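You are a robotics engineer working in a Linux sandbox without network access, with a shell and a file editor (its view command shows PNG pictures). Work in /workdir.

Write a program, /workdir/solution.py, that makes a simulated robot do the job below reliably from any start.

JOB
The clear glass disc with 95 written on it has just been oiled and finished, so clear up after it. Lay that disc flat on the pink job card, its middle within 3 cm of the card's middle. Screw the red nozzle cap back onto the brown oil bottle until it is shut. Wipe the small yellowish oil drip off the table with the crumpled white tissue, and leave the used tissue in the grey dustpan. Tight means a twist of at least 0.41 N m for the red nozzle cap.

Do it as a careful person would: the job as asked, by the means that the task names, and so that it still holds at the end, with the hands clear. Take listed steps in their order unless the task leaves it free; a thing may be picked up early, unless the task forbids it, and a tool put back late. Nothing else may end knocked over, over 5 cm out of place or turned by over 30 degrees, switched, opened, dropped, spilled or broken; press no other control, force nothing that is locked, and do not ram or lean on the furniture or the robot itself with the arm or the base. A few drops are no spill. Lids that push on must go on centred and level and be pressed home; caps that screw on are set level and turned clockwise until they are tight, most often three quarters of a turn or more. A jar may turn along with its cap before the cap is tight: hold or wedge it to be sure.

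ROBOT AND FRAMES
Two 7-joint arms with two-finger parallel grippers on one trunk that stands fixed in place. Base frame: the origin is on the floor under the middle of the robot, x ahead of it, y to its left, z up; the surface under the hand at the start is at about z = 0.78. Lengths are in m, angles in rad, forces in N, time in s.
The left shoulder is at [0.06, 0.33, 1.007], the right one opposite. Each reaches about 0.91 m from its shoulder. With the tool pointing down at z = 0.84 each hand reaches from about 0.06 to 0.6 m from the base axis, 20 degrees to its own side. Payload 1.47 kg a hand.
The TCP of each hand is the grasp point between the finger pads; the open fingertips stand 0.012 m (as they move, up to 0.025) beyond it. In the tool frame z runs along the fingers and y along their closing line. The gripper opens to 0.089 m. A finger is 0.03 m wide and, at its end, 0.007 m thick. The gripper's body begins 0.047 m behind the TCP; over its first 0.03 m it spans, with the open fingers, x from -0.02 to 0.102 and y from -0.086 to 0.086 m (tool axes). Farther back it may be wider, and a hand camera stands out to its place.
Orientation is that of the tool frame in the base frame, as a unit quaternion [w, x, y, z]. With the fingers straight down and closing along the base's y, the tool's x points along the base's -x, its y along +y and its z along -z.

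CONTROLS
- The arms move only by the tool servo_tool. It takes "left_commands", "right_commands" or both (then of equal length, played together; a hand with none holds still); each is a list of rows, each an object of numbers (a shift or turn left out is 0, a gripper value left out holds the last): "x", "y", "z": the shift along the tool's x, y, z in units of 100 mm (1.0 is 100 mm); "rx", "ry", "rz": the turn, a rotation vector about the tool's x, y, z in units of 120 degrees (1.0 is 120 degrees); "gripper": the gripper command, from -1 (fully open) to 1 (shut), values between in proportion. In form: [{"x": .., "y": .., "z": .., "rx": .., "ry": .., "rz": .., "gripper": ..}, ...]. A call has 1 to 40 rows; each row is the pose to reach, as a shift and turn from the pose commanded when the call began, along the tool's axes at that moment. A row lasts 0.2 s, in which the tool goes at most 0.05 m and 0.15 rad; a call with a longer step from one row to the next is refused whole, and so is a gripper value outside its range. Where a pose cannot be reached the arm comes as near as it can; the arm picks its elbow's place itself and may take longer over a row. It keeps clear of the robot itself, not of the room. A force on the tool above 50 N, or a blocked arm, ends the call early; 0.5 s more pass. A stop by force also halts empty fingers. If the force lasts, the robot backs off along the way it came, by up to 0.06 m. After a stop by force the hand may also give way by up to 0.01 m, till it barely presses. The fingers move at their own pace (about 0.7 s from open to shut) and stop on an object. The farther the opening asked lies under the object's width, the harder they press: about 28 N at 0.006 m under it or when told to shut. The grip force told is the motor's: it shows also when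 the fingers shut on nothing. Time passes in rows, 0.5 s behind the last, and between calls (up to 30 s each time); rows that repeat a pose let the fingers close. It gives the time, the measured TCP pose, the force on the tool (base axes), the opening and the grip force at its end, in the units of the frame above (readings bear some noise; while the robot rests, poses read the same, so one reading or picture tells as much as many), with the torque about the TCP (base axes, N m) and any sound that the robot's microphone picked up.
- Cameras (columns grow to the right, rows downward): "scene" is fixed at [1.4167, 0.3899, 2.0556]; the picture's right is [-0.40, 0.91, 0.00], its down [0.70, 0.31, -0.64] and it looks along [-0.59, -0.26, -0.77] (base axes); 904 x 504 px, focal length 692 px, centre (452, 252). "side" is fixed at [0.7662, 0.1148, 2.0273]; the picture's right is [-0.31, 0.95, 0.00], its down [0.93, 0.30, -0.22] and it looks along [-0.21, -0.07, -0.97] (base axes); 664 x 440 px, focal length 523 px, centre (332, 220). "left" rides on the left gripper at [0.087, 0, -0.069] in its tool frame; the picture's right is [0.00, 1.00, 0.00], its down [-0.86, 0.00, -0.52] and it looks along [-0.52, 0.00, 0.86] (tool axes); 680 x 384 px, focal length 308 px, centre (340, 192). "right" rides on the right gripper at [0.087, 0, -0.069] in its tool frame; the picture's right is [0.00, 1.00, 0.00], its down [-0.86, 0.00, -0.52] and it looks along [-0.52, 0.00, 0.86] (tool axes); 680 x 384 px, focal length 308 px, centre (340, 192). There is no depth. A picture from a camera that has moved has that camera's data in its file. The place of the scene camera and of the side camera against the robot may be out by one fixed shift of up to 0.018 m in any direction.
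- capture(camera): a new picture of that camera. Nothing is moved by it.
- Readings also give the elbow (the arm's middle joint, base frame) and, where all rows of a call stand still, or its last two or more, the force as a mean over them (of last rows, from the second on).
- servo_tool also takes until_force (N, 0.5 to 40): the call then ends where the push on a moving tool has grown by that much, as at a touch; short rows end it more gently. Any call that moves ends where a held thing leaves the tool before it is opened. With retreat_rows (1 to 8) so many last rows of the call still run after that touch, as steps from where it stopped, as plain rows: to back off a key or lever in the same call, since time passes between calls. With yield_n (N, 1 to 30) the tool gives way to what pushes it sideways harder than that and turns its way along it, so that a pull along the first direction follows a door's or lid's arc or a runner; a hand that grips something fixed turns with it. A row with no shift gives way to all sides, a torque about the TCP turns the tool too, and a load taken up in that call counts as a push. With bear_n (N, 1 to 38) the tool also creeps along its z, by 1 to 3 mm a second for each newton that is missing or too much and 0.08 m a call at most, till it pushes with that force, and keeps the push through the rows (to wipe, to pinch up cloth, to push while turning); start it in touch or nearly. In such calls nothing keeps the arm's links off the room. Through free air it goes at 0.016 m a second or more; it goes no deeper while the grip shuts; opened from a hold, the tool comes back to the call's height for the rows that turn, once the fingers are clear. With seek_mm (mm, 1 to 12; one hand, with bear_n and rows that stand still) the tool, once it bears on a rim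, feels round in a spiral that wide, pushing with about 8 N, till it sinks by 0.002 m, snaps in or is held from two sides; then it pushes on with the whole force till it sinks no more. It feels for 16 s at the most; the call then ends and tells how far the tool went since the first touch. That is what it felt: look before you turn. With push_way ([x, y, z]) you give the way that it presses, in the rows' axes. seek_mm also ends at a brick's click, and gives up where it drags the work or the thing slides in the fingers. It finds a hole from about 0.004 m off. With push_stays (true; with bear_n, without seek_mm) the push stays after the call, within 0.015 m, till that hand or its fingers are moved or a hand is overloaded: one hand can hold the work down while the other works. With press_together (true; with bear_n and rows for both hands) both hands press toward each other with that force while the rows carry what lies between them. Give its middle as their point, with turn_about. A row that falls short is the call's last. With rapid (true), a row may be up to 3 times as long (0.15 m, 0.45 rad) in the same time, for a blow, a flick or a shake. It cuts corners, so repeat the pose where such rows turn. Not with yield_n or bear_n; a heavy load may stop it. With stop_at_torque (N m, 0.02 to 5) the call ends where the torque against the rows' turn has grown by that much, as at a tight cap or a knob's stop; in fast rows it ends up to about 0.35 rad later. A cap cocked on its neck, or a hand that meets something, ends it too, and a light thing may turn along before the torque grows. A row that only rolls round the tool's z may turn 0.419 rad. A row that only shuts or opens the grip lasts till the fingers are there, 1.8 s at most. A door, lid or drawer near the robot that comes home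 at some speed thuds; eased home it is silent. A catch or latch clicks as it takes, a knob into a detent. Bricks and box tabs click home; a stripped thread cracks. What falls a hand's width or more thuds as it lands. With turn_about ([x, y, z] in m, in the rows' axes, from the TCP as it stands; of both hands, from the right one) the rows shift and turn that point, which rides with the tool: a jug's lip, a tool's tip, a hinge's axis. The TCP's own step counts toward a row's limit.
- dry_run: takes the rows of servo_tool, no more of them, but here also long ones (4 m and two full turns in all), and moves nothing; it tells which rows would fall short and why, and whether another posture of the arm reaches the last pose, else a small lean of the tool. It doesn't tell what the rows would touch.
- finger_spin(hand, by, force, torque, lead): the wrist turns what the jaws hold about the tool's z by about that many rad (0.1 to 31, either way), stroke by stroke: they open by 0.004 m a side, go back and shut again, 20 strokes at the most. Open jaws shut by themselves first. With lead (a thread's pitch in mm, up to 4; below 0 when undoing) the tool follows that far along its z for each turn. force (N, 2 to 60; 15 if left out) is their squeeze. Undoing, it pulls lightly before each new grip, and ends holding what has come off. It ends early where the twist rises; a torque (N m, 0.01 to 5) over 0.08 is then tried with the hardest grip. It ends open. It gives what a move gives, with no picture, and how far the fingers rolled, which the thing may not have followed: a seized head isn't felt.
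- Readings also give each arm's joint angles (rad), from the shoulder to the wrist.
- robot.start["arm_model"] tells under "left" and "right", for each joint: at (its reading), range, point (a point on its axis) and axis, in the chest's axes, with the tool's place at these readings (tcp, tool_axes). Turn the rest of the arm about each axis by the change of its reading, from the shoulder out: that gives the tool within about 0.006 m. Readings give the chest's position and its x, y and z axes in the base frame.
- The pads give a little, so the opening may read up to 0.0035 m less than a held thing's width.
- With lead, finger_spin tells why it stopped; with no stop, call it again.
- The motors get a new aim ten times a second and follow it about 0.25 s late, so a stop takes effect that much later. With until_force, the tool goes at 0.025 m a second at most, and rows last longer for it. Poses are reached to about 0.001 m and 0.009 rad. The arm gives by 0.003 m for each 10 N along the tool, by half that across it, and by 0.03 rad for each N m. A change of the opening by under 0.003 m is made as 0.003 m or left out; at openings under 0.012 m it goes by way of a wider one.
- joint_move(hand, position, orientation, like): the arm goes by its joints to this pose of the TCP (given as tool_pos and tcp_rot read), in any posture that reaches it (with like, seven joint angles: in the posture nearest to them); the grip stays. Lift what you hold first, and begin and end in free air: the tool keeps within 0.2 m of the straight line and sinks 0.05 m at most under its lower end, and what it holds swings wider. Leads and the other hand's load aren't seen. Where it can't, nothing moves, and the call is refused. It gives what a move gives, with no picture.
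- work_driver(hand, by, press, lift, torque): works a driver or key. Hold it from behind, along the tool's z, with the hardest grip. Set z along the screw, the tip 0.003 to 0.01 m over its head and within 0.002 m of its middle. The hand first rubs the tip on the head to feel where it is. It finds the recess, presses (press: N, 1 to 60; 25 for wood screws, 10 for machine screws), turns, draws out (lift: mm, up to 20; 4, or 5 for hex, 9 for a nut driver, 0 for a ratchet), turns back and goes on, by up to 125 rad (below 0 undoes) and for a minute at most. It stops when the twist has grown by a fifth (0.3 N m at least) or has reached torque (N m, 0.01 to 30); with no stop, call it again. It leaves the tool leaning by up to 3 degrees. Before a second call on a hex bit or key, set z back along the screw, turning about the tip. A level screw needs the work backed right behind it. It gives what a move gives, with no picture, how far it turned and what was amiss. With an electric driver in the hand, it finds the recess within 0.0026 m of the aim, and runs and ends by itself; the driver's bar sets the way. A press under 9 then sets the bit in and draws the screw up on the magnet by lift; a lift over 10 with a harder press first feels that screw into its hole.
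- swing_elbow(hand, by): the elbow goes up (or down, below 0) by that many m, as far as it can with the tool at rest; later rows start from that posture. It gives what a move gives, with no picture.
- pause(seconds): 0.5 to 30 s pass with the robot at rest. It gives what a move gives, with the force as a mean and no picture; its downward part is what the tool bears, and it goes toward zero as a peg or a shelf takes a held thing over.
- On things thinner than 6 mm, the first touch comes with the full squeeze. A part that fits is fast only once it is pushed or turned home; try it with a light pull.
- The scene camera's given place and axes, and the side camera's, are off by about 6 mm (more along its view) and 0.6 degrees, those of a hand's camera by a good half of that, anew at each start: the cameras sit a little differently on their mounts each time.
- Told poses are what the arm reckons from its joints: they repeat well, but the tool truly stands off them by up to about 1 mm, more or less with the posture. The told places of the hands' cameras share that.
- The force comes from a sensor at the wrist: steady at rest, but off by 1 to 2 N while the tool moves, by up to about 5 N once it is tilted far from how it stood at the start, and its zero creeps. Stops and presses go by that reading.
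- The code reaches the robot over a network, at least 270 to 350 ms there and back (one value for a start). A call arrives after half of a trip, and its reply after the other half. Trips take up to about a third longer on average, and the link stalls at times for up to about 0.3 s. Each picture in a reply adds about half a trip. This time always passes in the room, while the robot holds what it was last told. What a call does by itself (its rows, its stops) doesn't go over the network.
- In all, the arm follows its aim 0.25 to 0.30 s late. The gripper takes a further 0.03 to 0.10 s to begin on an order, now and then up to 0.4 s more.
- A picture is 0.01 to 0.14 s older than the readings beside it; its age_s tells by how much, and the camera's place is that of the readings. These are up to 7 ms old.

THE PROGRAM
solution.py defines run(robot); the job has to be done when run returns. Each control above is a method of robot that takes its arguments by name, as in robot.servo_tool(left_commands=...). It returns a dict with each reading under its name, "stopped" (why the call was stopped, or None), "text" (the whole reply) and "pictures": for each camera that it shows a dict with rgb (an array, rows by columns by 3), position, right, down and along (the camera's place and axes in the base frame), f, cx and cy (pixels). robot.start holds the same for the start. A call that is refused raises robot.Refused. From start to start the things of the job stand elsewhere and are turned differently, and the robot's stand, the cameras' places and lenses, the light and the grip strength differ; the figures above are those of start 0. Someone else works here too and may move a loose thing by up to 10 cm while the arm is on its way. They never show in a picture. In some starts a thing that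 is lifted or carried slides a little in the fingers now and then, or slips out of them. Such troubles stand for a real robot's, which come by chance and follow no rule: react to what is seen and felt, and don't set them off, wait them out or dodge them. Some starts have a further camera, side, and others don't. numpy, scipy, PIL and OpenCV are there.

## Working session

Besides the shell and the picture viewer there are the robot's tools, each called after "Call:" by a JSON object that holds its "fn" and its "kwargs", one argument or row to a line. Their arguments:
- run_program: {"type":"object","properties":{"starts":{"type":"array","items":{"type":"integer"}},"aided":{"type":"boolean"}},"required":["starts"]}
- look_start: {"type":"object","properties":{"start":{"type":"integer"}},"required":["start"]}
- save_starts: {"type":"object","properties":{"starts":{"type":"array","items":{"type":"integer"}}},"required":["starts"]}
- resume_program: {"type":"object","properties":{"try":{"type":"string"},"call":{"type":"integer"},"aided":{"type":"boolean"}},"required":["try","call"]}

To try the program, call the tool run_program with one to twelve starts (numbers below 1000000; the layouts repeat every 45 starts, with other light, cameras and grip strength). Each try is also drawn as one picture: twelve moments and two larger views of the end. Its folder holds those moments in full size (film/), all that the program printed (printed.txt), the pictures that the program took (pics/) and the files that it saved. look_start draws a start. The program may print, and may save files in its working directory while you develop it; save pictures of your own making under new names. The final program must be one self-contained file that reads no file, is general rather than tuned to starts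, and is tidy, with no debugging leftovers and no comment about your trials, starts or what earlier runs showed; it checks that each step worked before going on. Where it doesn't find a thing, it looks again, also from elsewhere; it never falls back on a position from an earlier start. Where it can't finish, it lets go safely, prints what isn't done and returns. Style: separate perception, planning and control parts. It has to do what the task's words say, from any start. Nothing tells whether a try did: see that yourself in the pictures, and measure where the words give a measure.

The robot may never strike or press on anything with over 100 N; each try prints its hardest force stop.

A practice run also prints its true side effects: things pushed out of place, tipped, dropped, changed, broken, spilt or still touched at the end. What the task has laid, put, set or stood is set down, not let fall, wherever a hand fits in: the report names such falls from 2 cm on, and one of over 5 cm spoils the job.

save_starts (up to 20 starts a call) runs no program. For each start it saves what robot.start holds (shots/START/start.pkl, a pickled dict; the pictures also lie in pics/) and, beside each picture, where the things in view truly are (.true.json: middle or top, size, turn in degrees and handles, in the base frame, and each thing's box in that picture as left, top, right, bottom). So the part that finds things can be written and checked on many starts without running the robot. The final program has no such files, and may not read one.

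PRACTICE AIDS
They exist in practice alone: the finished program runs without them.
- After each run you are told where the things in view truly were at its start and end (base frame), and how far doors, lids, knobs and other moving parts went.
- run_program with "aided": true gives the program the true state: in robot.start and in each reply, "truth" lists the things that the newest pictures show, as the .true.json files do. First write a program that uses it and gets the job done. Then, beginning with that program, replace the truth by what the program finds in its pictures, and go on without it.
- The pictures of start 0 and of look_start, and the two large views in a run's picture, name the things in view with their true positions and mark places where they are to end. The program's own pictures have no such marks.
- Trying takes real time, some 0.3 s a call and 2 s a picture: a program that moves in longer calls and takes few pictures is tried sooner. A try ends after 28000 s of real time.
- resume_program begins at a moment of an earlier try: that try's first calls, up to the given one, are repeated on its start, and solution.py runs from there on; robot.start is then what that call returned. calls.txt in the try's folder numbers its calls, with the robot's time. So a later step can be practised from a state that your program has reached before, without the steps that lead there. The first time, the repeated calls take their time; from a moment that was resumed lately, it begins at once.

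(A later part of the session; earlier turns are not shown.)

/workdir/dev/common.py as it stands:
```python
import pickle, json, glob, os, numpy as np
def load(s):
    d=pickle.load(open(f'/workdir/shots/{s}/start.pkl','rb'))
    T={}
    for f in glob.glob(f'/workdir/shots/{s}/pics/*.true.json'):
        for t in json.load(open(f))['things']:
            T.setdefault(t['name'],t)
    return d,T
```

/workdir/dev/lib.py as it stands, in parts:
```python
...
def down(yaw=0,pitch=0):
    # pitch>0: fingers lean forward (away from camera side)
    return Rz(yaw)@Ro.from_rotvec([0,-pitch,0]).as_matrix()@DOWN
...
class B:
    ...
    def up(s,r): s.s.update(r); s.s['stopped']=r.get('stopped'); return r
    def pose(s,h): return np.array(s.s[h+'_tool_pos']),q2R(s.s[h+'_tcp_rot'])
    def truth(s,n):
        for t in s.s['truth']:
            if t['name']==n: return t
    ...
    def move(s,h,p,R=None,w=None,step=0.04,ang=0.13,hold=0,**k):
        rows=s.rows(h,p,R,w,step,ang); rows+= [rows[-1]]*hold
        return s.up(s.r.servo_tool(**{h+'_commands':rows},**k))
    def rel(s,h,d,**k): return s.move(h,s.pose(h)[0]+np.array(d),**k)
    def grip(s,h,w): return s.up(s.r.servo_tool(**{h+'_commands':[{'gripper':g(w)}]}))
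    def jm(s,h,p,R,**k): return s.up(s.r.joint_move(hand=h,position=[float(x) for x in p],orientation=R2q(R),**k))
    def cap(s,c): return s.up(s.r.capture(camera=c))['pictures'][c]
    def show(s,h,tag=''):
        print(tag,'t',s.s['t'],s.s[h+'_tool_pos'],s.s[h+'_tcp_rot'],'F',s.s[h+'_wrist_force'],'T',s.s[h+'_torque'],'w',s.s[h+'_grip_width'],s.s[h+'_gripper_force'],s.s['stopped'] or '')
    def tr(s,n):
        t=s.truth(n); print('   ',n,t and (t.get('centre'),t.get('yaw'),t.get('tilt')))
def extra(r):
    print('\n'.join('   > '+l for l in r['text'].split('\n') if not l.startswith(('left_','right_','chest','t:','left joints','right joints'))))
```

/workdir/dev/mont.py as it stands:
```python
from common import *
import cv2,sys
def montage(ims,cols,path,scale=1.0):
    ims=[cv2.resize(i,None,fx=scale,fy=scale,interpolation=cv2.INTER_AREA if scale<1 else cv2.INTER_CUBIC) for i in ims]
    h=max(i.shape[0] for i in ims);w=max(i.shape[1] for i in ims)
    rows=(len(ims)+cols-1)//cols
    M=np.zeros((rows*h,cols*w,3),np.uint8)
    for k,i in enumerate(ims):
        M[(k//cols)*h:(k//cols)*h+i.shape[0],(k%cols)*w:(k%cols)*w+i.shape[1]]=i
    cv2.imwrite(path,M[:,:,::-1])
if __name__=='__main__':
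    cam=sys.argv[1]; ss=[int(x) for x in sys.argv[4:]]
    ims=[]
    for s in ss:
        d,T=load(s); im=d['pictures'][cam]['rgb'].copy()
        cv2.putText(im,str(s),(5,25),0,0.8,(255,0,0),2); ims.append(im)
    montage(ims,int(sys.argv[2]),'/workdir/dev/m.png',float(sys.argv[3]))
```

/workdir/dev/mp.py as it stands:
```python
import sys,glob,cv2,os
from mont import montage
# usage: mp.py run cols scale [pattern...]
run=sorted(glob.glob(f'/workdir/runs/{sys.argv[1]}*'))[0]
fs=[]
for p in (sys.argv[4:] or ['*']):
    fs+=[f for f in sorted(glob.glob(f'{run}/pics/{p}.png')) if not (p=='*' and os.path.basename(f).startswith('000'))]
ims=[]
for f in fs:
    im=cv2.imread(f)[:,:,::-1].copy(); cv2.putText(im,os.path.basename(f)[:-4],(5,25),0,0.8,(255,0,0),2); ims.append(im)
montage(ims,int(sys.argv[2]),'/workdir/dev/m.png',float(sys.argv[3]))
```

View /workdir/dev/m.png

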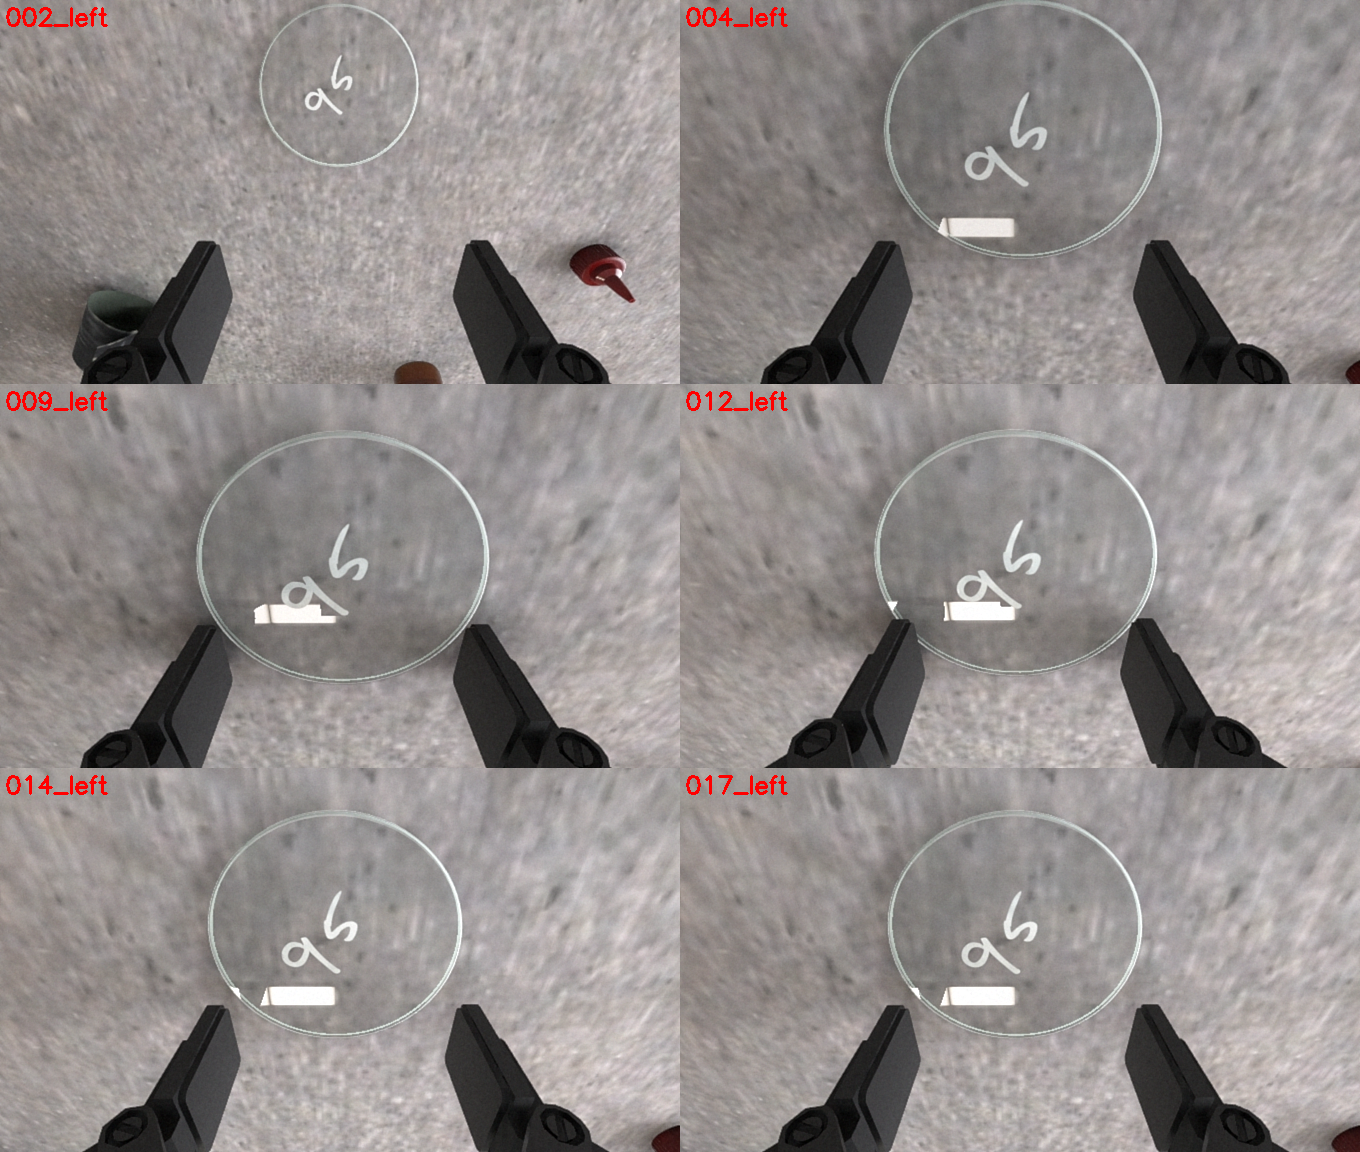

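```bash
cd /workdir/dev; 
cat > /workdir/solution.py <<'E'
import sys; sys.path.insert(0,'/workdir/dev')
from lib import *
def run(robot):
    b=B(robot); h='left'; D='seamed glass disc'
    c=np.array(b.truth(D)['centre'])
    R=down(0)
    p=np.array([c[0]+0.040,c[1],0.81])
    b.move(h,p,R)
    p[2]=0.78; r=b.move(h,p,R,until_force=3,step=0.003); b.show(h,'touch')
    z=b.pose(h)[0][2]
    b.rel(h,[0,0,0.0003]); b.show(h,'up'); b.tr(D)
    b.rel(h,[-0.014,0,0],step=0.002); b.show(h,'slid'); b.cap(h); b.tr(D)
    r=b.grip(h,0.083); b.show(h,'grip'); extra(r); b.cap(h); b.tr(D)
    r=b.rel(h,[0,0,0.015],step=0.003); b.show(h,'lift'); extra(r); b.cap(h); b.tr(D)
    b.up(robot.pause(seconds=3)); b.show(h); b.cap(h); b.tr(D)
E
```

```text
(no output)
```

Call:
{"fn": "run_program", "kwargs": {
  "starts": [0],
  "aided": true
}}

```text
start 0: the program ran to its end; ended at 18 s after 11 calls; force stops 0; side effects: disc is still touched; picture: runs/006_start0/film.png
truly, at the start (base frame, m): seamed glass disc middle [0.403, 0.028, 0.782], turned 143.0 degrees; job card middle [0.281, 0.427, 0.781], turned -5.0 degrees; oil bottle middle [0.713, 0.114, 0.834], turned -70.0 degrees; crumpled tissue middle [0.534, -0.35, 0.796], its own corners [[0.505, -0.325, 0.78], [0.511, -0.379, 0.792], [0.556, -0.37, 0.78], [0.56, -0.34, 0.79]], 26% lying open; dustpan top [0.941, -0.259, 0.785], turned -93.0 degrees; red nozzle cap middle [0.54, 0.24, 0.802], turned -90.0 degrees; curled sandpaper middle [0.621, -0.182, 0.801], its own corners [[0.658, -0.207, 0.83], [0.583, -0.16, 0.83], [0.592, -0.144, 0.81], [0.668, -0.19, 0.809]], 36% lying open
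truly, at the end (base frame, m): seamed glass disc middle [0.398, 0.028, 0.797], turned 142.0 degrees; job card middle [0.281, 0.427, 0.781], turned -5.0 degrees; oil bottle middle [0.713, 0.114, 0.834], turned -70.0 degrees; crumpled tissue middle [0.534, -0.35, 0.796], its own corners [[0.505, -0.325, 0.78], [0.511, -0.379, 0.792], [0.556, -0.37, 0.78], [0.56, -0.34, 0.79]], 26% lying open; dustpan top [0.941, -0.259, 0.785], turned -93.0 degrees; red nozzle cap middle [0.54, 0.24, 0.802], turned -90.0 degrees; curled sandpaper middle [0.621, -0.182, 0.801], its own corners [[0.658, -0.207, 0.83], [0.583, -0.16, 0.83], [0.592, -0.144, 0.81], [0.668, -0.19, 0.809]], 36% lying open
touch t 5.1 [0.4431, 0.0278, 0.7926] [0.0, 0.002, 1.0, 0.0] F [0.2, 0.0, 1.0] T [0.03, 0.01, 0.01] w 0.0887 0.3 stopped in row 8 (left hand): the force on the tool changed by as much as was asked; the commanded pose now lies on the row's line, as far along as the tool got
up t 6.2 [0.4431, 0.0278, 0.7926] [0.0, 0.002, 1.0, 0.0] F [0.1, -0.2, 0.6] T [0.03, 0.02, 0.01] w 0.0887 0.1 
    seamed glass disc ([0.403, 0.028, 0.782], 143.0, 0)
slid t 8.6 [0.4283, 0.0274, 0.7927] [0.0, 0.002, 1.0, 0.0] F [0.1, -0.8, -0.1] T [0.06, -0.01, 0.01] w 0.0887 0.2 
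    seamed glass disc ([0.398, 0.028, 0.782], 142.0, 0)
grip t 10.3 [0.4285, 0.0279, 0.793] [0.0, -0.003, 1.0, 0.0] F [-0.4, -0.2, 0.4] T [0.05, -0.01, 0.0] w 0.0887 21.0 

    seamed glass disc ([0.398, 0.028, 0.782], 142.0, 0)
lift t 12.9 [0.4287, 0.0278, 0.8082] [0.0, -0.003, 1.0, 0.0] F [0.0, -0.1, -0.9] T [0.01, -0.03, -0.01] w 0.0884 21.3 

    seamed glass disc ([0.398, 0.028, 0.797], 142.0, 0)
 t 17.2 [0.4286, 0.0278, 0.8079] [0.0, -0.003, 1.0, 0.0] F [0.0, -0.1, -1.0] T [0.01, -0.04, -0.01] w 0.0884 20.7 
    seamed glass disc ([0.398, 0.028, 0.797], 142.0, 0)
```

```bash
cd /workdir/dev; 
cat > /workdir/solution.py <<'E'
import sys; sys.path.insert(0,'/workdir/dev')
from lib import *
def run(robot):
    b=B(robot); h='left'; D='seamed glass disc'
    c=np.array(b.truth(D)['centre']); card=np.array(b.truth('job card')['centre'])
    cap=np.array(b.truth('red nozzle cap')['centre']); bot=np.array(b.truth('oil bottle')['centre'])
    R=down(0)
    p=np.array([c[0]+0.040,c[1],0.81])
    b.move(h,p,R)
    p[2]=0.78; r=b.move(h,p,R,until_force=3,step=0.003); b.show(h,'touch')
    b.rel(h,[0,0,0.0003])
    b.rel(h,[-0.014,0,0],step=0.002); b.show(h,'slid'); b.tr(D)
    r=b.grip(h,0.07); b.show(h,'grip'); extra(r);  b.tr(D)
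    r=b.rel(h,[0,0,0.012],step=0.003); b.show(h,'lift'); extra(r); b.cap(h); b.tr(D)
    z=b.pose(h)[0][2]
    r=b.move(h,[card[0]+0.031,card[1],z],step=0.02); b.show(h,'carried'); extra(r); b.cap(h); b.tr(D)
    r=b.rel(h,[0,0,-0.02],until_force=3,step=0.002); b.show(h,'down'); b.tr(D)
    r=b.grip(h,0.0887); b.show(h,'open'); extra(r);  b.tr(D)
    b.rel(h,[0.01,0,0.001],step=0.003); b.rel(h,[0,0,0.12]); b.cap(h); b.tr(D); b.tr('job card')
    b.move(h,[cap[0]-0.02,cap[1],0.90]); b.cap(h)
    b.move(h,[cap[0]-0.0,cap[1],0.85]); b.cap(h)
    b.move(h,[cap[0]-0.0,cap[1],0.96]);
    b.move(h,[bot[0]-0.06,bot[1],0.96]); b.cap(h)
    b.move(h,[bot[0],bot[1],0.92]); b.cap(h)
    b.move(h,[bot[0]+0.04,bot[1],0.92]); b.cap(h)
E
```

```text
(no output)
```

Call:
{"fn": "run_program", "kwargs": {
  "starts": [0],
  "aided": true
}}

```text
start 0: the program ran to its end; ended at 38 s after 25 calls; force stops 0; side effects: none; picture: runs/007_start0/film.png
truly, at the start (base frame, m): seamed glass disc middle [0.403, 0.028, 0.782], turned 143.0 degrees; job card middle [0.281, 0.427, 0.781], turned -5.0 degrees; oil bottle middle [0.713, 0.114, 0.834], turned -70.0 degrees; crumpled tissue middle [0.534, -0.35, 0.796], its own corners [[0.505, -0.325, 0.78], [0.511, -0.379, 0.792], [0.556, -0.37, 0.78], [0.56, -0.34, 0.79]], 26% lying open; dustpan top [0.941, -0.259, 0.785], turned -93.0 degrees; red nozzle cap middle [0.54, 0.24, 0.802], turned -90.0 degrees; curled sandpaper middle [0.621, -0.182, 0.801], its own corners [[0.658, -0.207, 0.83], [0.583, -0.16, 0.83], [0.592, -0.144, 0.81], [0.668, -0.19, 0.809]], 36% lying open
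truly, at the end (base frame, m): seamed glass disc middle [0.281, 0.428, 0.785], turned 142.0 degrees; job card middle [0.281, 0.427, 0.781], turned -5.0 degrees; oil bottle middle [0.713, 0.114, 0.834], turned -70.0 degrees; crumpled tissue middle [0.534, -0.35, 0.796], its own corners [[0.505, -0.325, 0.78], [0.511, -0.379, 0.792], [0.556, -0.37, 0.78], [0.56, -0.34, 0.79]], 26% lying open; dustpan top [0.941, -0.259, 0.785], turned -93.0 degrees; curled sandpaper middle [0.909, 0.106, 0.804], its own corners [[0.951, 0.152, 0.83], [0.869, 0.057, 0.83], [0.856, 0.069, 0.809], [0.938, 0.164, 0.809]], 32% lying open; red nozzle cap middle [0.54, 0.24, 0.802], turned -90.0 degrees; curled sandpaper middle [0.621, -0.182, 0.801], its own corners [[0.658, -0.207, 0.83], [0.583, -0.16, 0.83], [0.592, -0.144, 0.81], [0.668, -0.19, 0.809]], 36% lying open; white string middle [1.116, 0.11, 0.781]; dustpan middle [0.943, -0.221, 0.812], turned -93.0 degrees
touch t 5.1 [0.4432, 0.0279, 0.7926] [0.0, 0.002, 1.0, 0.0] F [0.0, -0.1, 0.5] T [0.04, -0.02, 0.0] w 0.0887 0.1 stopped in row 9 (left hand): the force on the tool changed by as much as was asked; the commanded pose now lies on the row's line, as far along as the tool got
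slid t 8.6 [0.4288, 0.0279, 0.7932] [0.0, 0.002, 1.0, 0.0] F [0.3, -0.3, 0.2] T [0.07, 0.0, 0.0] w 0.0887 0.5 
    seamed glass disc ([0.398, 0.029, 0.782], 142.0, 0)
grip t 9.9 [0.4288, 0.0279, 0.7935] [0.0, 0.0, 1.0, 0.0] F [-0.2, 0.0, 0.9] T [0.03, 0.02, 0.01] w 0.0887 28.1 

    seamed glass disc ([0.398, 0.028, 0.782], 142.0, 0)
lift t 11.8 [0.4287, 0.0274, 0.8052] [0.0, -0.001, 1.0, 0.0] F [-0.3, 0.0, -1.2] T [0.0, -0.07, 0.0] w 0.0887 28.1 

    seamed glass disc ([0.398, 0.028, 0.794], 142.0, 0)
carried t 17.3 [0.3123, 0.4276, 0.8045] [0.001, 0.0, 1.0, 0.001] F [0.0, 0.2, -0.7] T [-0.02, -0.03, 0.0] w 0.0887 27.5 

    seamed glass disc ([0.281, 0.428, 0.794], 142.0, 0)
down t 20.0 [0.3125, 0.4271, 0.7957] [0.001, 0.0, 1.0, 0.001] F [0.4, -0.3, 0.3] T [0.02, 0.06, 0.0] w 0.0887 27.7 stopped in row 7 (left hand): the force on the tool changed by as much as was asked; the commanded pose now lies on the row's line, as far along as the tool got
    seamed glass disc ([0.281, 0.427, 0.785], 142.0, 0)
open t 21.6 [0.3123, 0.4272, 0.7955] [0.0, 0.0, 1.0, 0.001] F [0.0, -0.2, 0.0] T [0.01, -0.01, -0.01] w 0.0887 0.1 

    seamed glass disc ([0.281, 0.428, 0.785], 142.0, 0)
    seamed glass disc ([0.281, 0.428, 0.785], 142.0, 0)
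    job card ([0.281, 0.427, 0.781], -5.0, 0)
```

```bash
cd /workdir/dev; python3 mp.py 007 2 1
```

```text
(no output)
```

View /workdir/dev/m.png

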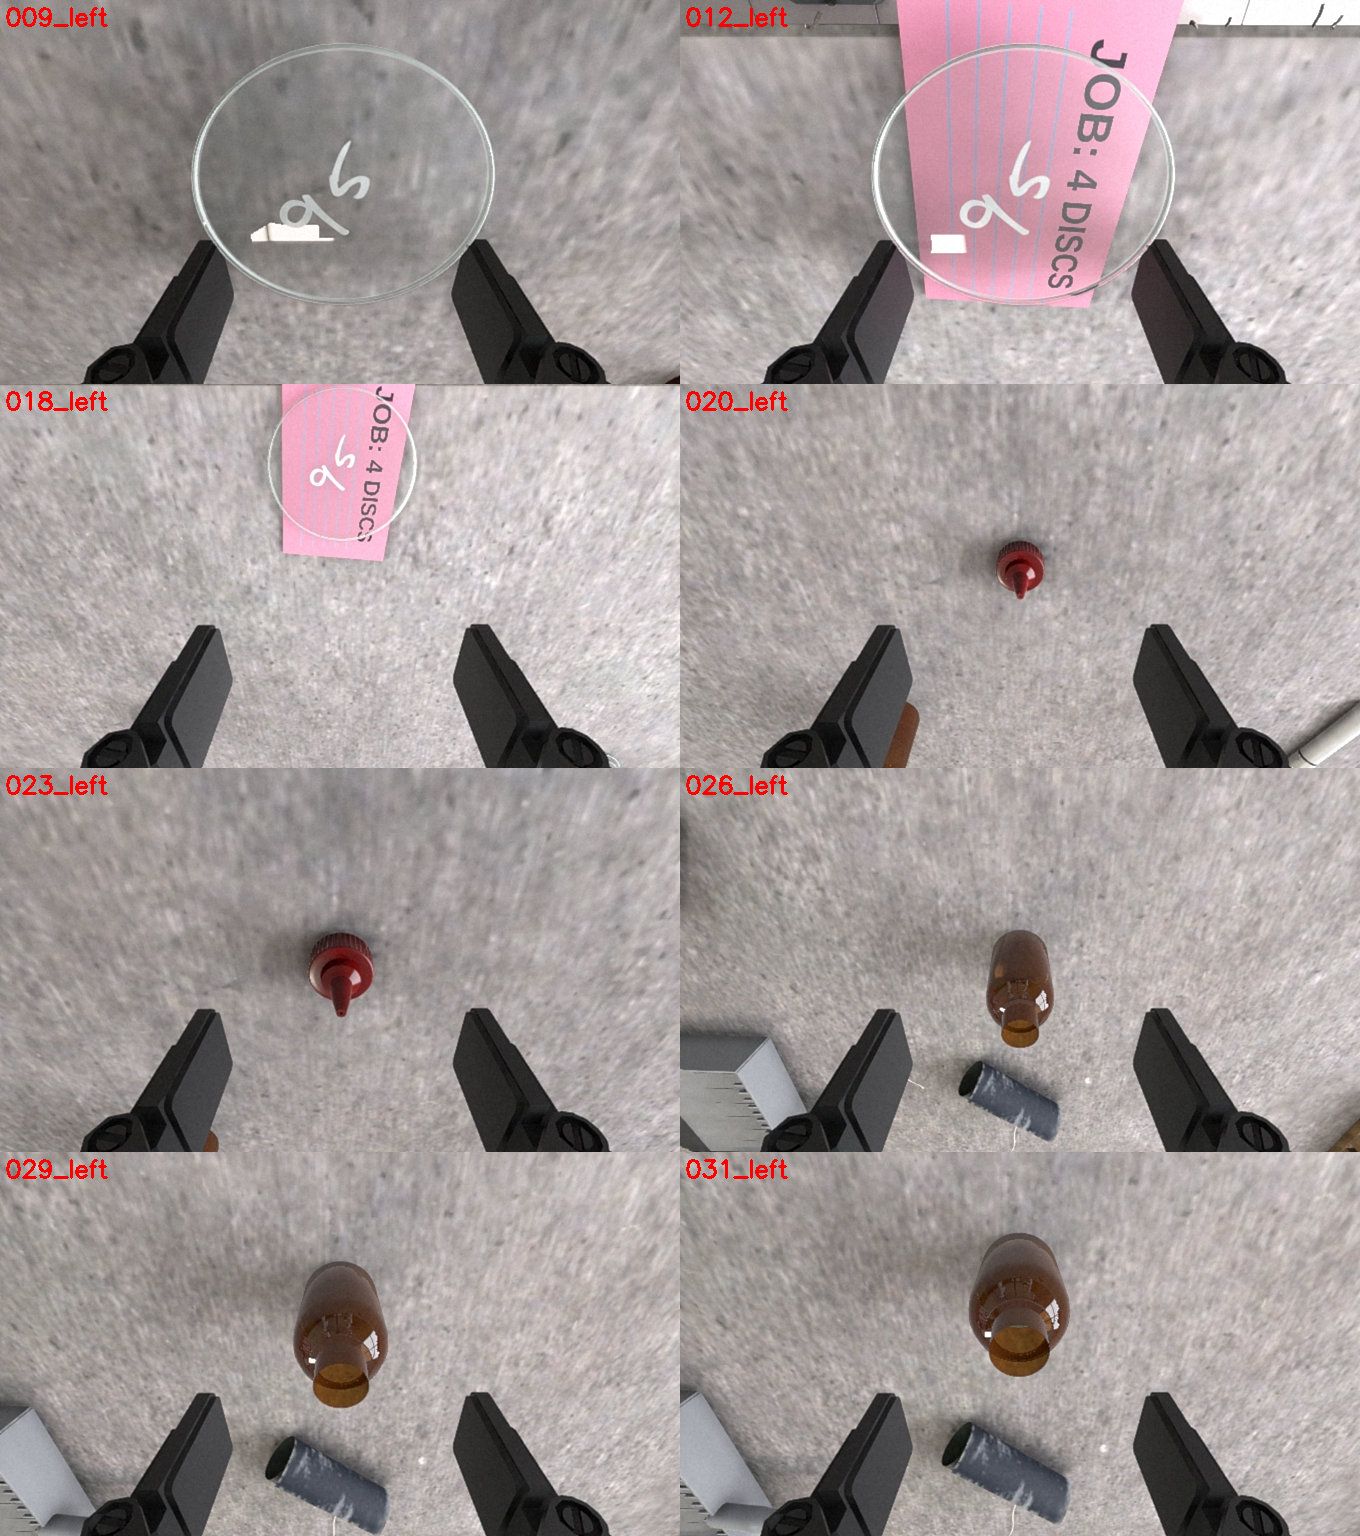

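```bash
cd /workdir/dev; cat > kin.py <<'E'
import numpy as np
from scipy.spatial.transform import Rotation as Ro
class Kin:
    def __init__(s,start,h):
        m=start['arm_model'][h]; c=np.array(start['chest position']); A=np.array(start['chest axes']).T
        s.at=np.array(m['at']); s.lo,s.hi=np.array(m['range']).T
        s.pt=np.array(m['point'])@A.T+c; ax=np.array(m['axis'])@A.T; s.ax=ax/np.linalg.norm(ax,axis=1)[:,None]
        s.p0=A@m['tcp']+c; s.R0=A@np.array(m['tool_axes']).T
    def fk(s,q):
        q=np.atleast_2d(q); n=len(q); R=np.tile(np.eye(3),(n,1,1)); t=np.zeros((n,3)); P=[];X=[]
        for i in range(7):
            P.append(R@s.pt[i]+t); X.append(R@s.ax[i])
            Ri=Ro.from_rotvec((q[:,i]-s.at[i])[:,None]*s.ax[i]).as_matrix()
            R=R@Ri; t=P[-1]-R@s.pt[i]
        return R@s.p0+t,R@s.R0,np.stack(P,1),np.stack(X,1)
    def ik(s,p,R,q,it=60,margin=0.05):
        q=np.array(q,float)
        for _ in range(it):
            pp,RR,P,X=s.fk(q)
            e=np.concatenate([p-pp,0.25*Ro.from_matrix(R@RR.transpose(0,2,1)).as_rotvec()],1)
            J=np.concatenate([np.cross(X,pp[:,None]-P),0.25*X],2).transpose(0,2,1)
            dq=(J.transpose(0,2,1)@np.linalg.solve(J@J.transpose(0,2,1)+1e-4*np.eye(6),e[...,None]))[...,0]
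            dq*=np.minimum(1,0.4/np.maximum(np.abs(dq).max(1),1e-9))[:,None]
            q=np.clip(q+dq,s.lo+margin,s.hi-margin)
        return q,np.linalg.norm(e,axis=1)<1e-3
E
cat > t1.py <<'E'
from common import *; from kin import *; from lib import *
d,T=load(0); K=Kin(d,'right'); rng=np.random.default_rng(0)
for b in [(0.5,0.1),(0.713,0.114),(0.4,0.0),(0.6,0.25)]:
  for az in range(-30,121,15):
    R=down(np.radians(az)+np.pi,-np.radians(85))
    a=R[:,2]; p=np.array([*b,0.825])-0.008*a
    q0=rng.uniform(K.lo,K.hi,(300,7))
    q,ok=K.ik(p,R,q0); q=q[ok]
    if not len(q): print(b,az,'none'); continue
    _,_,P,_=K.fk(q)
    m=np.minimum(q-K.lo,K.hi-q).min(1)
    good=(P[:,4,2]>0.87)&(P[:,3,2]>1.05)
    if not good.any(): print(b,az,'low',len(q)); continue
    sc=np.minimum(m,0.4)-0.03*np.abs(q-K.at).sum(1); sc[~good]=-9; i=sc.argmax()
    print(b,az,good.sum(),q[i].round(2),'elbow',P[i,3].round(2),'wrist',P[i,4].round(2),m[i].round(2), R[:,0].round(1))
E
python3 t1.py
```

```text
(0.5, 0.1) -30 32 [ 1.44  1.03 -0.35  1.48 -1.16  1.41  2.42] elbow [ 0.11 -0.06  1.12] wrist [0.26 0.18 0.9 ] 0.64 [ 0.1 -0.   1. ]
(0.5, 0.1) -15 24 [ 1.12  0.83  0.07  1.77 -1.68  1.47  2.6 ] elbow [ 0.17 -0.1   1.17] wrist [0.25 0.13 0.91] 0.46 [ 0.1 -0.   1. ]
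(0.5, 0.1) 0 22 [ 0.78  0.75  0.38  2.02 -2.09  1.5   2.66] elbow [ 0.21 -0.15  1.19] wrist [0.25 0.06 0.91] 0.39 [ 0.1 -0.   1. ]
(0.5, 0.1) 15 27 [ 0.33  0.79  0.71  2.22 -2.56  1.53  2.59] elbow [ 0.27 -0.22  1.19] wrist [ 0.27 -0.    0.91] 0.46 [0.1 0.  1. ]
(0.5, 0.1) 30 44 [-1.04 -1.31  2.    2.15 -2.54  0.64 -2.32] elbow [-0.04 -0.06  1.06] wrist [0.26 0.02 0.9 ] 0.51 [0.1 0.  1. ]
(0.5, 0.1) 45 14 [-1.12 -1.28  2.03  2.27 -2.83  1.02 -2.15] elbow [-0.02 -0.05  1.07] wrist [ 0.28 -0.03  0.89] 0.22 [0.1 0.1 1. ]
(0.5, 0.1) 60 37 [ 1.05  0.61 -0.41  2.29  2.78  1.3  -2.82] elbow [ 0.18 -0.16  1.22] wrist [ 0.36 -0.1   0.92] 0.23 [0.  0.1 1. ]
(0.5, 0.1) 75 44 [ 1.22  0.8  -0.73  2.21  2.54  1.55 -2.58] elbow [ 0.17 -0.12  1.18] wrist [ 0.4  -0.13  0.91] 0.47 [0.  0.1 1. ]
(0.5, 0.1) 90 20 [ 1.41  1.27 -1.09  2.08  2.68  2.   -2.24] elbow [ 0.15 -0.05  1.07] wrist [ 0.44 -0.15  0.89] 0.38 [0.  0.1 1. ]
(0.5, 0.1) 105 27 [ 0.64  0.88 -0.34  1.75  1.79  1.63 -2.57] elbow [ 0.28 -0.19  1.16] wrist [ 0.52 -0.15  0.91] 0.49 [-0.   0.1  1. ]
(0.5, 0.1) 120 25 [ 0.53  1.03 -0.27  1.43  1.56  1.76 -2.47] elbow [ 0.31 -0.2   1.11] wrist [ 0.58 -0.14  0.91] 0.59 [-0.   0.1  1. ]
(0.713, 0.114) -30 none
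(0.713, 0.114) -15 9 [ 1.04  1.25 -0.37  1.06 -1.51  0.99  2.32] elbow [ 0.22 -0.09  1.05] wrist [0.46 0.12 0.9 ] 0.73 [ 0.1 -0.   1. ]
(0.713, 0.114) 0 25 [ 0.95  1.07 -0.27  1.33 -2.    0.87  2.6 ] elbow [ 0.23 -0.11  1.1 ] wrist [0.46 0.08 0.91] 0.45 [ 0.1 -0.   1. ]
(0.713, 0.114) 15 45 [ 0.29  1.05  0.53  1.52 -2.76  1.03  2.49] elbow [ 0.32 -0.22  1.11] wrist [0.48 0.01 0.91] 0.29 [0.1 0.  1. ]
(0.713, 0.114) 30 18 [ 1.22  1.17 -0.79  1.49 -2.85  0.68 -2.62] elbow [ 0.19 -0.08  1.09] wrist [0.48 0.02 0.91] 0.21 [0.1 0.  1. ]
(0.713, 0.114) 45 27 [-0.15  1.31  0.99  1.41  2.6   0.51  2.6 ] elbow [ 0.35 -0.33  1.05] wrist [ 0.57 -0.09  0.91] 0.46 [0.1 0.1 1. ]
(0.713, 0.114) 60 21 [ 0.88  1.09 -0.57  1.48  2.65  1.13 -2.4 ] elbow [ 0.26 -0.13  1.1 ] wrist [ 0.54 -0.08  0.9 ] 0.41 [0.  0.1 1. ]
(0.713, 0.114) 75 13 [ 0.8   1.24 -0.69  1.3   2.47  1.38 -2.23] elbow [ 0.29 -0.14  1.07] wrist [ 0.59 -0.11  0.89] 0.58 [0.  0.1 1. ]
(0.713, 0.114) 90 low 73
(0.713, 0.114) 105 none
(0.713, 0.114) 120 none
(0.4, 0.0) -30 23 [ 2.15  1.02 -0.91  2.07 -0.73  1.05  2.45] elbow [-0.05 -0.08  1.13] wrist [0.16 0.08 0.91] 0.61 [ 0.1 -0.   1. ]
(0.4, 0.0) -15 30 [ 2.3   1.01 -1.02  2.29 -1.    0.79  2.64] elbow [-0.08 -0.1   1.14] wrist [0.15 0.03 0.91] 0.42 [ 0.1 -0.   1. ]
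(0.4, 0.0) 0 23 [-0.    1.24  1.14  2.55 -2.62  2.3   2.4 ] elbow [ 0.34 -0.28  1.08] wrist [ 0.15 -0.05  0.9 ] 0.43 [ 0.1 -0.   1. ]
(0.4, 0.0) 15 43 [-0.61 -1.27  1.94  2.5  -1.97  0.42 -2.68] elbow [-0.15 -0.13  1.07] wrist [ 0.15 -0.03  0.92] 0.37 [0.1 0.  1. ]
(0.4, 0.0) 30 46 [ 2.35  0.95 -1.05  2.66 -2.4   0.93 -2.52] elbow [-0.09 -0.12  1.16] wrist [ 0.16 -0.09  0.91] 0.5 [0.1 0.  1. ]
(0.4, 0.0) 45 22 [ 2.38  1.23 -1.04  2.73 -2.64  1.16 -2.1 ] elbow [-0.11 -0.1   1.08] wrist [ 0.18 -0.13  0.89] 0.41 [0.1 0.1 1. ]
(0.4, 0.0) 60 49 [ 1.5   0.57 -0.82  2.77  2.84  1.64 -2.77] elbow [ 0.11 -0.15  1.24] wrist [ 0.25 -0.2   0.92] 0.21 [0.  0.1 1. ]
(0.4, 0.0) 75 33 [ 1.39  0.71 -0.93  2.66  2.47  1.84 -2.72] elbow [ 0.14 -0.13  1.21] wrist [ 0.31 -0.23  0.92] 0.34 [0.  0.1 1. ]
(0.4, 0.0) 90 25 [ 1.35  0.96 -1.05  2.49  2.27  2.12 -2.65] elbow [ 0.16 -0.09  1.15] wrist [ 0.36 -0.25  0.91] 0.41 [0.  0.1 1. ]
(0.4, 0.0) 105 30 [ 2.2  -1.34 -1.98  2.32  0.48  0.58 -2.29] elbow [ 0.27 -0.54  1.05] wrist [ 0.41 -0.26  0.9 ] 0.68 [-0.   0.1  1. ]
(0.4, 0.0) 120 38 [ 2.34 -1.33 -2.02  2.08  0.31  0.92 -2.15] elbow [ 0.3  -0.5   1.05] wrist [ 0.47 -0.25  0.89] 0.7 [-0.   0.1  1. ]
(0.6, 0.25) -30 none
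(0.6, 0.25) -15 none
(0.6, 0.25) 0 14 [ 1.28  1.23 -0.41  1.09 -1.52  0.93  2.35] elbow [ 0.16 -0.06  1.06] wrist [0.35 0.2  0.9 ] 0.7 [ 0.1 -0.   1. ]
(0.6, 0.25) 15 23 [ 1.26  1.09 -0.41  1.33 -1.98  0.77  2.68] elbow [ 0.17 -0.07  1.1 ] wrist [0.37 0.15 0.91] 0.38 [0.1 0.  1. ]
(0.6, 0.25) 30 42 [ 1.55  1.31 -0.97  1.36 -2.33  0.43 -2.85] elbow [ 0.11 -0.04  1.05] wrist [0.37 0.14 0.92] 0.2 [0.1 0.  1. ]
(0.6, 0.25) 45 10 [ 1.55  1.31 -0.98  1.47 -2.87  0.66 -2.38] elbow [ 0.11 -0.04  1.05] wrist [0.39 0.11 0.9 ] 0.18 [0.1 0.1 1. ]
(0.6, 0.25) 60 42 [ 0.84  0.96 -0.1   1.5   2.77  0.85 -2.82] elbow [ 0.24 -0.13  1.13] wrist [0.46 0.05 0.92] 0.23 [0.  0.1 1. ]
(0.6, 0.25) 75 27 [ 1.    1.07 -0.45  1.44  2.54  1.11 -2.44] elbow [ 0.23 -0.11  1.11] wrist [0.49 0.02 0.9 ] 0.52 [0.  0.1 1. ]
(0.6, 0.25) 90 18 [ 0.81  1.17 -0.36  1.21  2.2   1.26 -2.32] elbow [ 0.27 -0.13  1.08] wrist [0.54 0.   0.9 ] 0.74 [0.  0.1 1. ]
(0.6, 0.25) 105 low 90
(0.6, 0.25) 120 none
```

```bash
cd /workdir/dev; 
cat > /workdir/solution.py <<'E'
import sys; sys.path.insert(0,'/workdir/dev')
from lib import *
from kin import *
def run(robot):
    b=B(robot); h='left'; C='red nozzle cap'; O='oil bottle'
    cap=np.array(b.truth(C)['centre']); bot=np.array(b.truth(O)['centre'])
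    K=Kin(robot.start,'right')
    R=down(0)
    b.move(h,[cap[0],cap[1],0.85],R,w=0.045); b.show(h)
    b.move(h,[cap[0],cap[1],0.815],R)
    b.move(h,[cap[0],cap[1],0.79],R,until_force=3,step=0.003); b.show(h,'touch')
    b.rel(h,[0,0,0.003]); 
    b.grip(h,0.02); b.show(h,'grip'); b.tr(C); zg=b.pose(h)[0][2]
    b.rel(h,[0,0,0.18]); b.show(h,'lift'); b.cap(h); b.tr(C)
    Rh=down(np.radians(10)+np.pi,-np.radians(85)); a=Rh[:,2]
    p=np.array([*bot[:2],0.825])-0.005*a
    pre=p-0.08*np.array([a[0],a[1],0])
    q,ok=K.ik(pre+[0,0,0.12],Rh,[[0.95,1.07,-0.27,1.33,-2.,0.87,2.6]]); print(q,ok)
    r=b.jm('right',pre+[0,0,0.12],Rh,like=q[0].tolist()); b.show('right'); extra(r); print(b.s['right_joint angles'])
    r=b.move('right',pre,Rh,step=0.02); b.show('right'); extra(r); print(b.s['right_joint angles']); b.cap('right')
    r=b.move('right',p,Rh,step=0.015); b.show('right'); extra(r); print(b.s['right_joint angles'])
    r=b.grip('right',0.03); b.show('right'); b.cap('right'); b.tr(O); b.cap('scene')
    bot=np.array(b.truth(O)['centre'])
    z=zg+0.108+0.01
    r=b.move(h,[bot[0],bot[1],z+0.03],R); b.show(h); extra(r)
    r=b.move(h,[bot[0],bot[1],z],R); b.show(h); extra(r); b.cap(h); b.cap('right'); b.tr(C)
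    r=b.rel(h,[0,0,-0.03],until_force=4,step=0.003); b.show(h); extra(r); b.cap(h); b.cap('right'); b.tr(C); b.cap('scene')
    r=b.up(robot.finger_spin(hand=h,by=15,force=20,torque=0.55,lead=3)); b.show(h); b.show('right'); extra(r);  b.cap(h); b.cap('right'); b.tr(C); b.tr(O)
E
```

```text
(no output)
```

Call:
{"fn": "run_program", "kwargs": {
  "starts": [0],
  "aided": true
}}

```text
start 0: the program ran to its end; ended at 71 s after 25 calls; force stops 0; side effects: oil bottle is still touched; picture: runs/008_start0/film.png
truly, at the start (base frame, m): seamed glass disc middle [0.403, 0.028, 0.782], turned 143.0 degrees; job card middle [0.281, 0.427, 0.781], turned -5.0 degrees; oil bottle middle [0.713, 0.114, 0.834], turned -70.0 degrees; crumpled tissue middle [0.534, -0.35, 0.796], its own corners [[0.505, -0.325, 0.78], [0.511, -0.379, 0.792], [0.556, -0.37, 0.78], [0.56, -0.34, 0.79]], 26% lying open; dustpan top [0.941, -0.259, 0.785], turned -93.0 degrees; red nozzle cap middle [0.54, 0.24, 0.802], turned -90.0 degrees; curled sandpaper middle [0.621, -0.182, 0.801], its own corners [[0.658, -0.207, 0.83], [0.583, -0.16, 0.83], [0.592, -0.144, 0.81], [0.668, -0.19, 0.809]], 36% lying open
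truly, at the end (base frame, m): seamed glass disc middle [0.403, 0.028, 0.782], turned 143.0 degrees; job card middle [0.281, 0.427, 0.781], turned -5.0 degrees; oil bottle middle [0.715, 0.11, 0.834], turned -65.0 degrees; crumpled tissue middle [0.534, -0.35, 0.796], its own corners [[0.505, -0.325, 0.78], [0.511, -0.379, 0.792], [0.556, -0.37, 0.78], [0.56, -0.34, 0.79]], 26% lying open; dustpan top [0.941, -0.259, 0.785], turned -93.0 degrees; red nozzle cap middle [0.715, 0.11, 0.898], turned 7.0 degrees; curled sandpaper middle [0.909, 0.106, 0.804], its own corners [[0.951, 0.152, 0.83], [0.869, 0.057, 0.83], [0.856, 0.069, 0.809], [0.938, 0.164, 0.809]], 32% lying open; curled sandpaper middle [0.621, -0.182, 0.801], its own corners [[0.658, -0.207, 0.83], [0.583, -0.16, 0.83], [0.592, -0.144, 0.81], [0.668, -0.19, 0.809]], 36% lying open; white string middle [1.116, 0.11, 0.781]; dustpan middle [0.943, -0.221, 0.812], turned -93.0 degrees
asked; the commanded pose now lies on the row's line, as far along as the tool got
grip t 7.9 [0.5392, 0.2406, 0.8074] [0.001, -0.004, 1.0, 0.0] F [-0.2, 0.1, 0.1] T [-0.01, -0.04, 0.0] w 0.0326 27.8 
    red nozzle cap ([0.54, 0.241, 0.802], -90.0, 0)
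lift t 9.8 [0.5399, 0.2412, 0.9867] [0.0, -0.004, 1.0, -0.002] F [0.0, 0.2, -0.6] T [-0.03, -0.01, 0.0] w 0.0326 27.5 
    red nozzle cap ([0.541, 0.241, 0.983], -90.0, 0)
[[ 1.097   0.5801 -0.3516  1.8224 -2.2467  0.7927  2.7131]] [ True]
 t 17.0 [0.6297, 0.0992, 0.9453] [-0.058, 0.734, 0.066, 0.673] F [-0.7, -0.5, 0.2] T [-0.01, 0.08, 0.03] w 0.0887 0.2 

[1.026, 0.567, -0.267, 1.829, -2.265, 0.822, 2.686]
 t 19.1 [0.6295, 0.0999, 0.8263] [-0.061, 0.737, 0.064, 0.67] F [-0.9, -0.1, 0.3] T [-0.02, 0.1, -0.03] w 0.0887 0.1 

[1.018, 0.833, -0.236, 1.756, -2.309, 0.946, 2.868]
 t 21.6 [0.7078, 0.1125, 0.8262] [-0.056, 0.737, 0.063, 0.671] F [-2.6, -0.3, 5.3] T [-0.15, 0.59, -0.07] w 0.0887 0.1 

[0.902, 1.012, -0.251, 1.412, -2.302, 0.787, 2.786]
 t 23.1 [0.7079, 0.1124, 0.8264] [-0.055, 0.736, 0.063, 0.672] F [-2.6, -0.5, 4.5] T [-0.09, 0.48, -0.01] w 0.0493 28.3 
    oil bottle ([0.714, 0.111, 0.834], -70.0, 0)
 t 27.0 [0.7138, 0.1105, 0.9549] [-0.001, 0.0, 1.0, 0.002] F [0.3, 0.0, 0.1] T [0.0, 0.03, 0.0] w 0.0326 28.1 

 t 28.2 [0.7136, 0.1109, 0.9247] [-0.002, 0.0, 1.0, 0.002] F [-0.2, -0.3, -0.9] T [0.05, -0.02, 0.01] w 0.0326 27.6 

    red nozzle cap ([0.714, 0.111, 0.921], -91.0, 0)
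 t 32.1 [0.7145, 0.1103, 0.9056] [0.001, 0.0, 1.0, -0.002] F [0.7, 0.0, 0.4] T [-0.01, -0.04, -0.01] w 0.0326 27.8 stopped in row 11 (left hand): the force on the tool changed by as much as was asked; the commanded pose now lies on the row's line, as far along as the tool got
   > stopped in row 11 (left hand): the force on the tool changed by as much as was asked; the commanded pose now lies on the row's line, as far along as the tool got
    red nozzle cap ([0.715, 0.111, 0.901], -91.0, 0)
 t 69.8 [0.7145, 0.1093, 0.9025] [0.001, 0.968, -0.25, 0.0] F [-0.2, 0.1, 0.2] T [-0.01, -0.04, 0.0] w 0.049 0.1 the twist at the wrist rose to the torque asked for
 t 69.8 [0.709, 0.112, 0.8265] [-0.055, 0.736, 0.063, 0.671] F [-0.5, -0.7, 0.4] T [-0.05, 0.04, -0.02] w 0.049 27.6 the twist at the wrist rose to the torque asked for
   > fingers rolled: 4.346
   > strokes: 4
   > stopped: the twist at the wrist rose to the torque asked for
    red nozzle cap ([0.715, 0.11, 0.898], 7.0, 0)
    oil bottle ([0.715, 0.11, 0.834], -65.0, 0)
```

```bash
cd /workdir/dev; python3 mp.py 008 3 0.7
```

```text
(no output)
```

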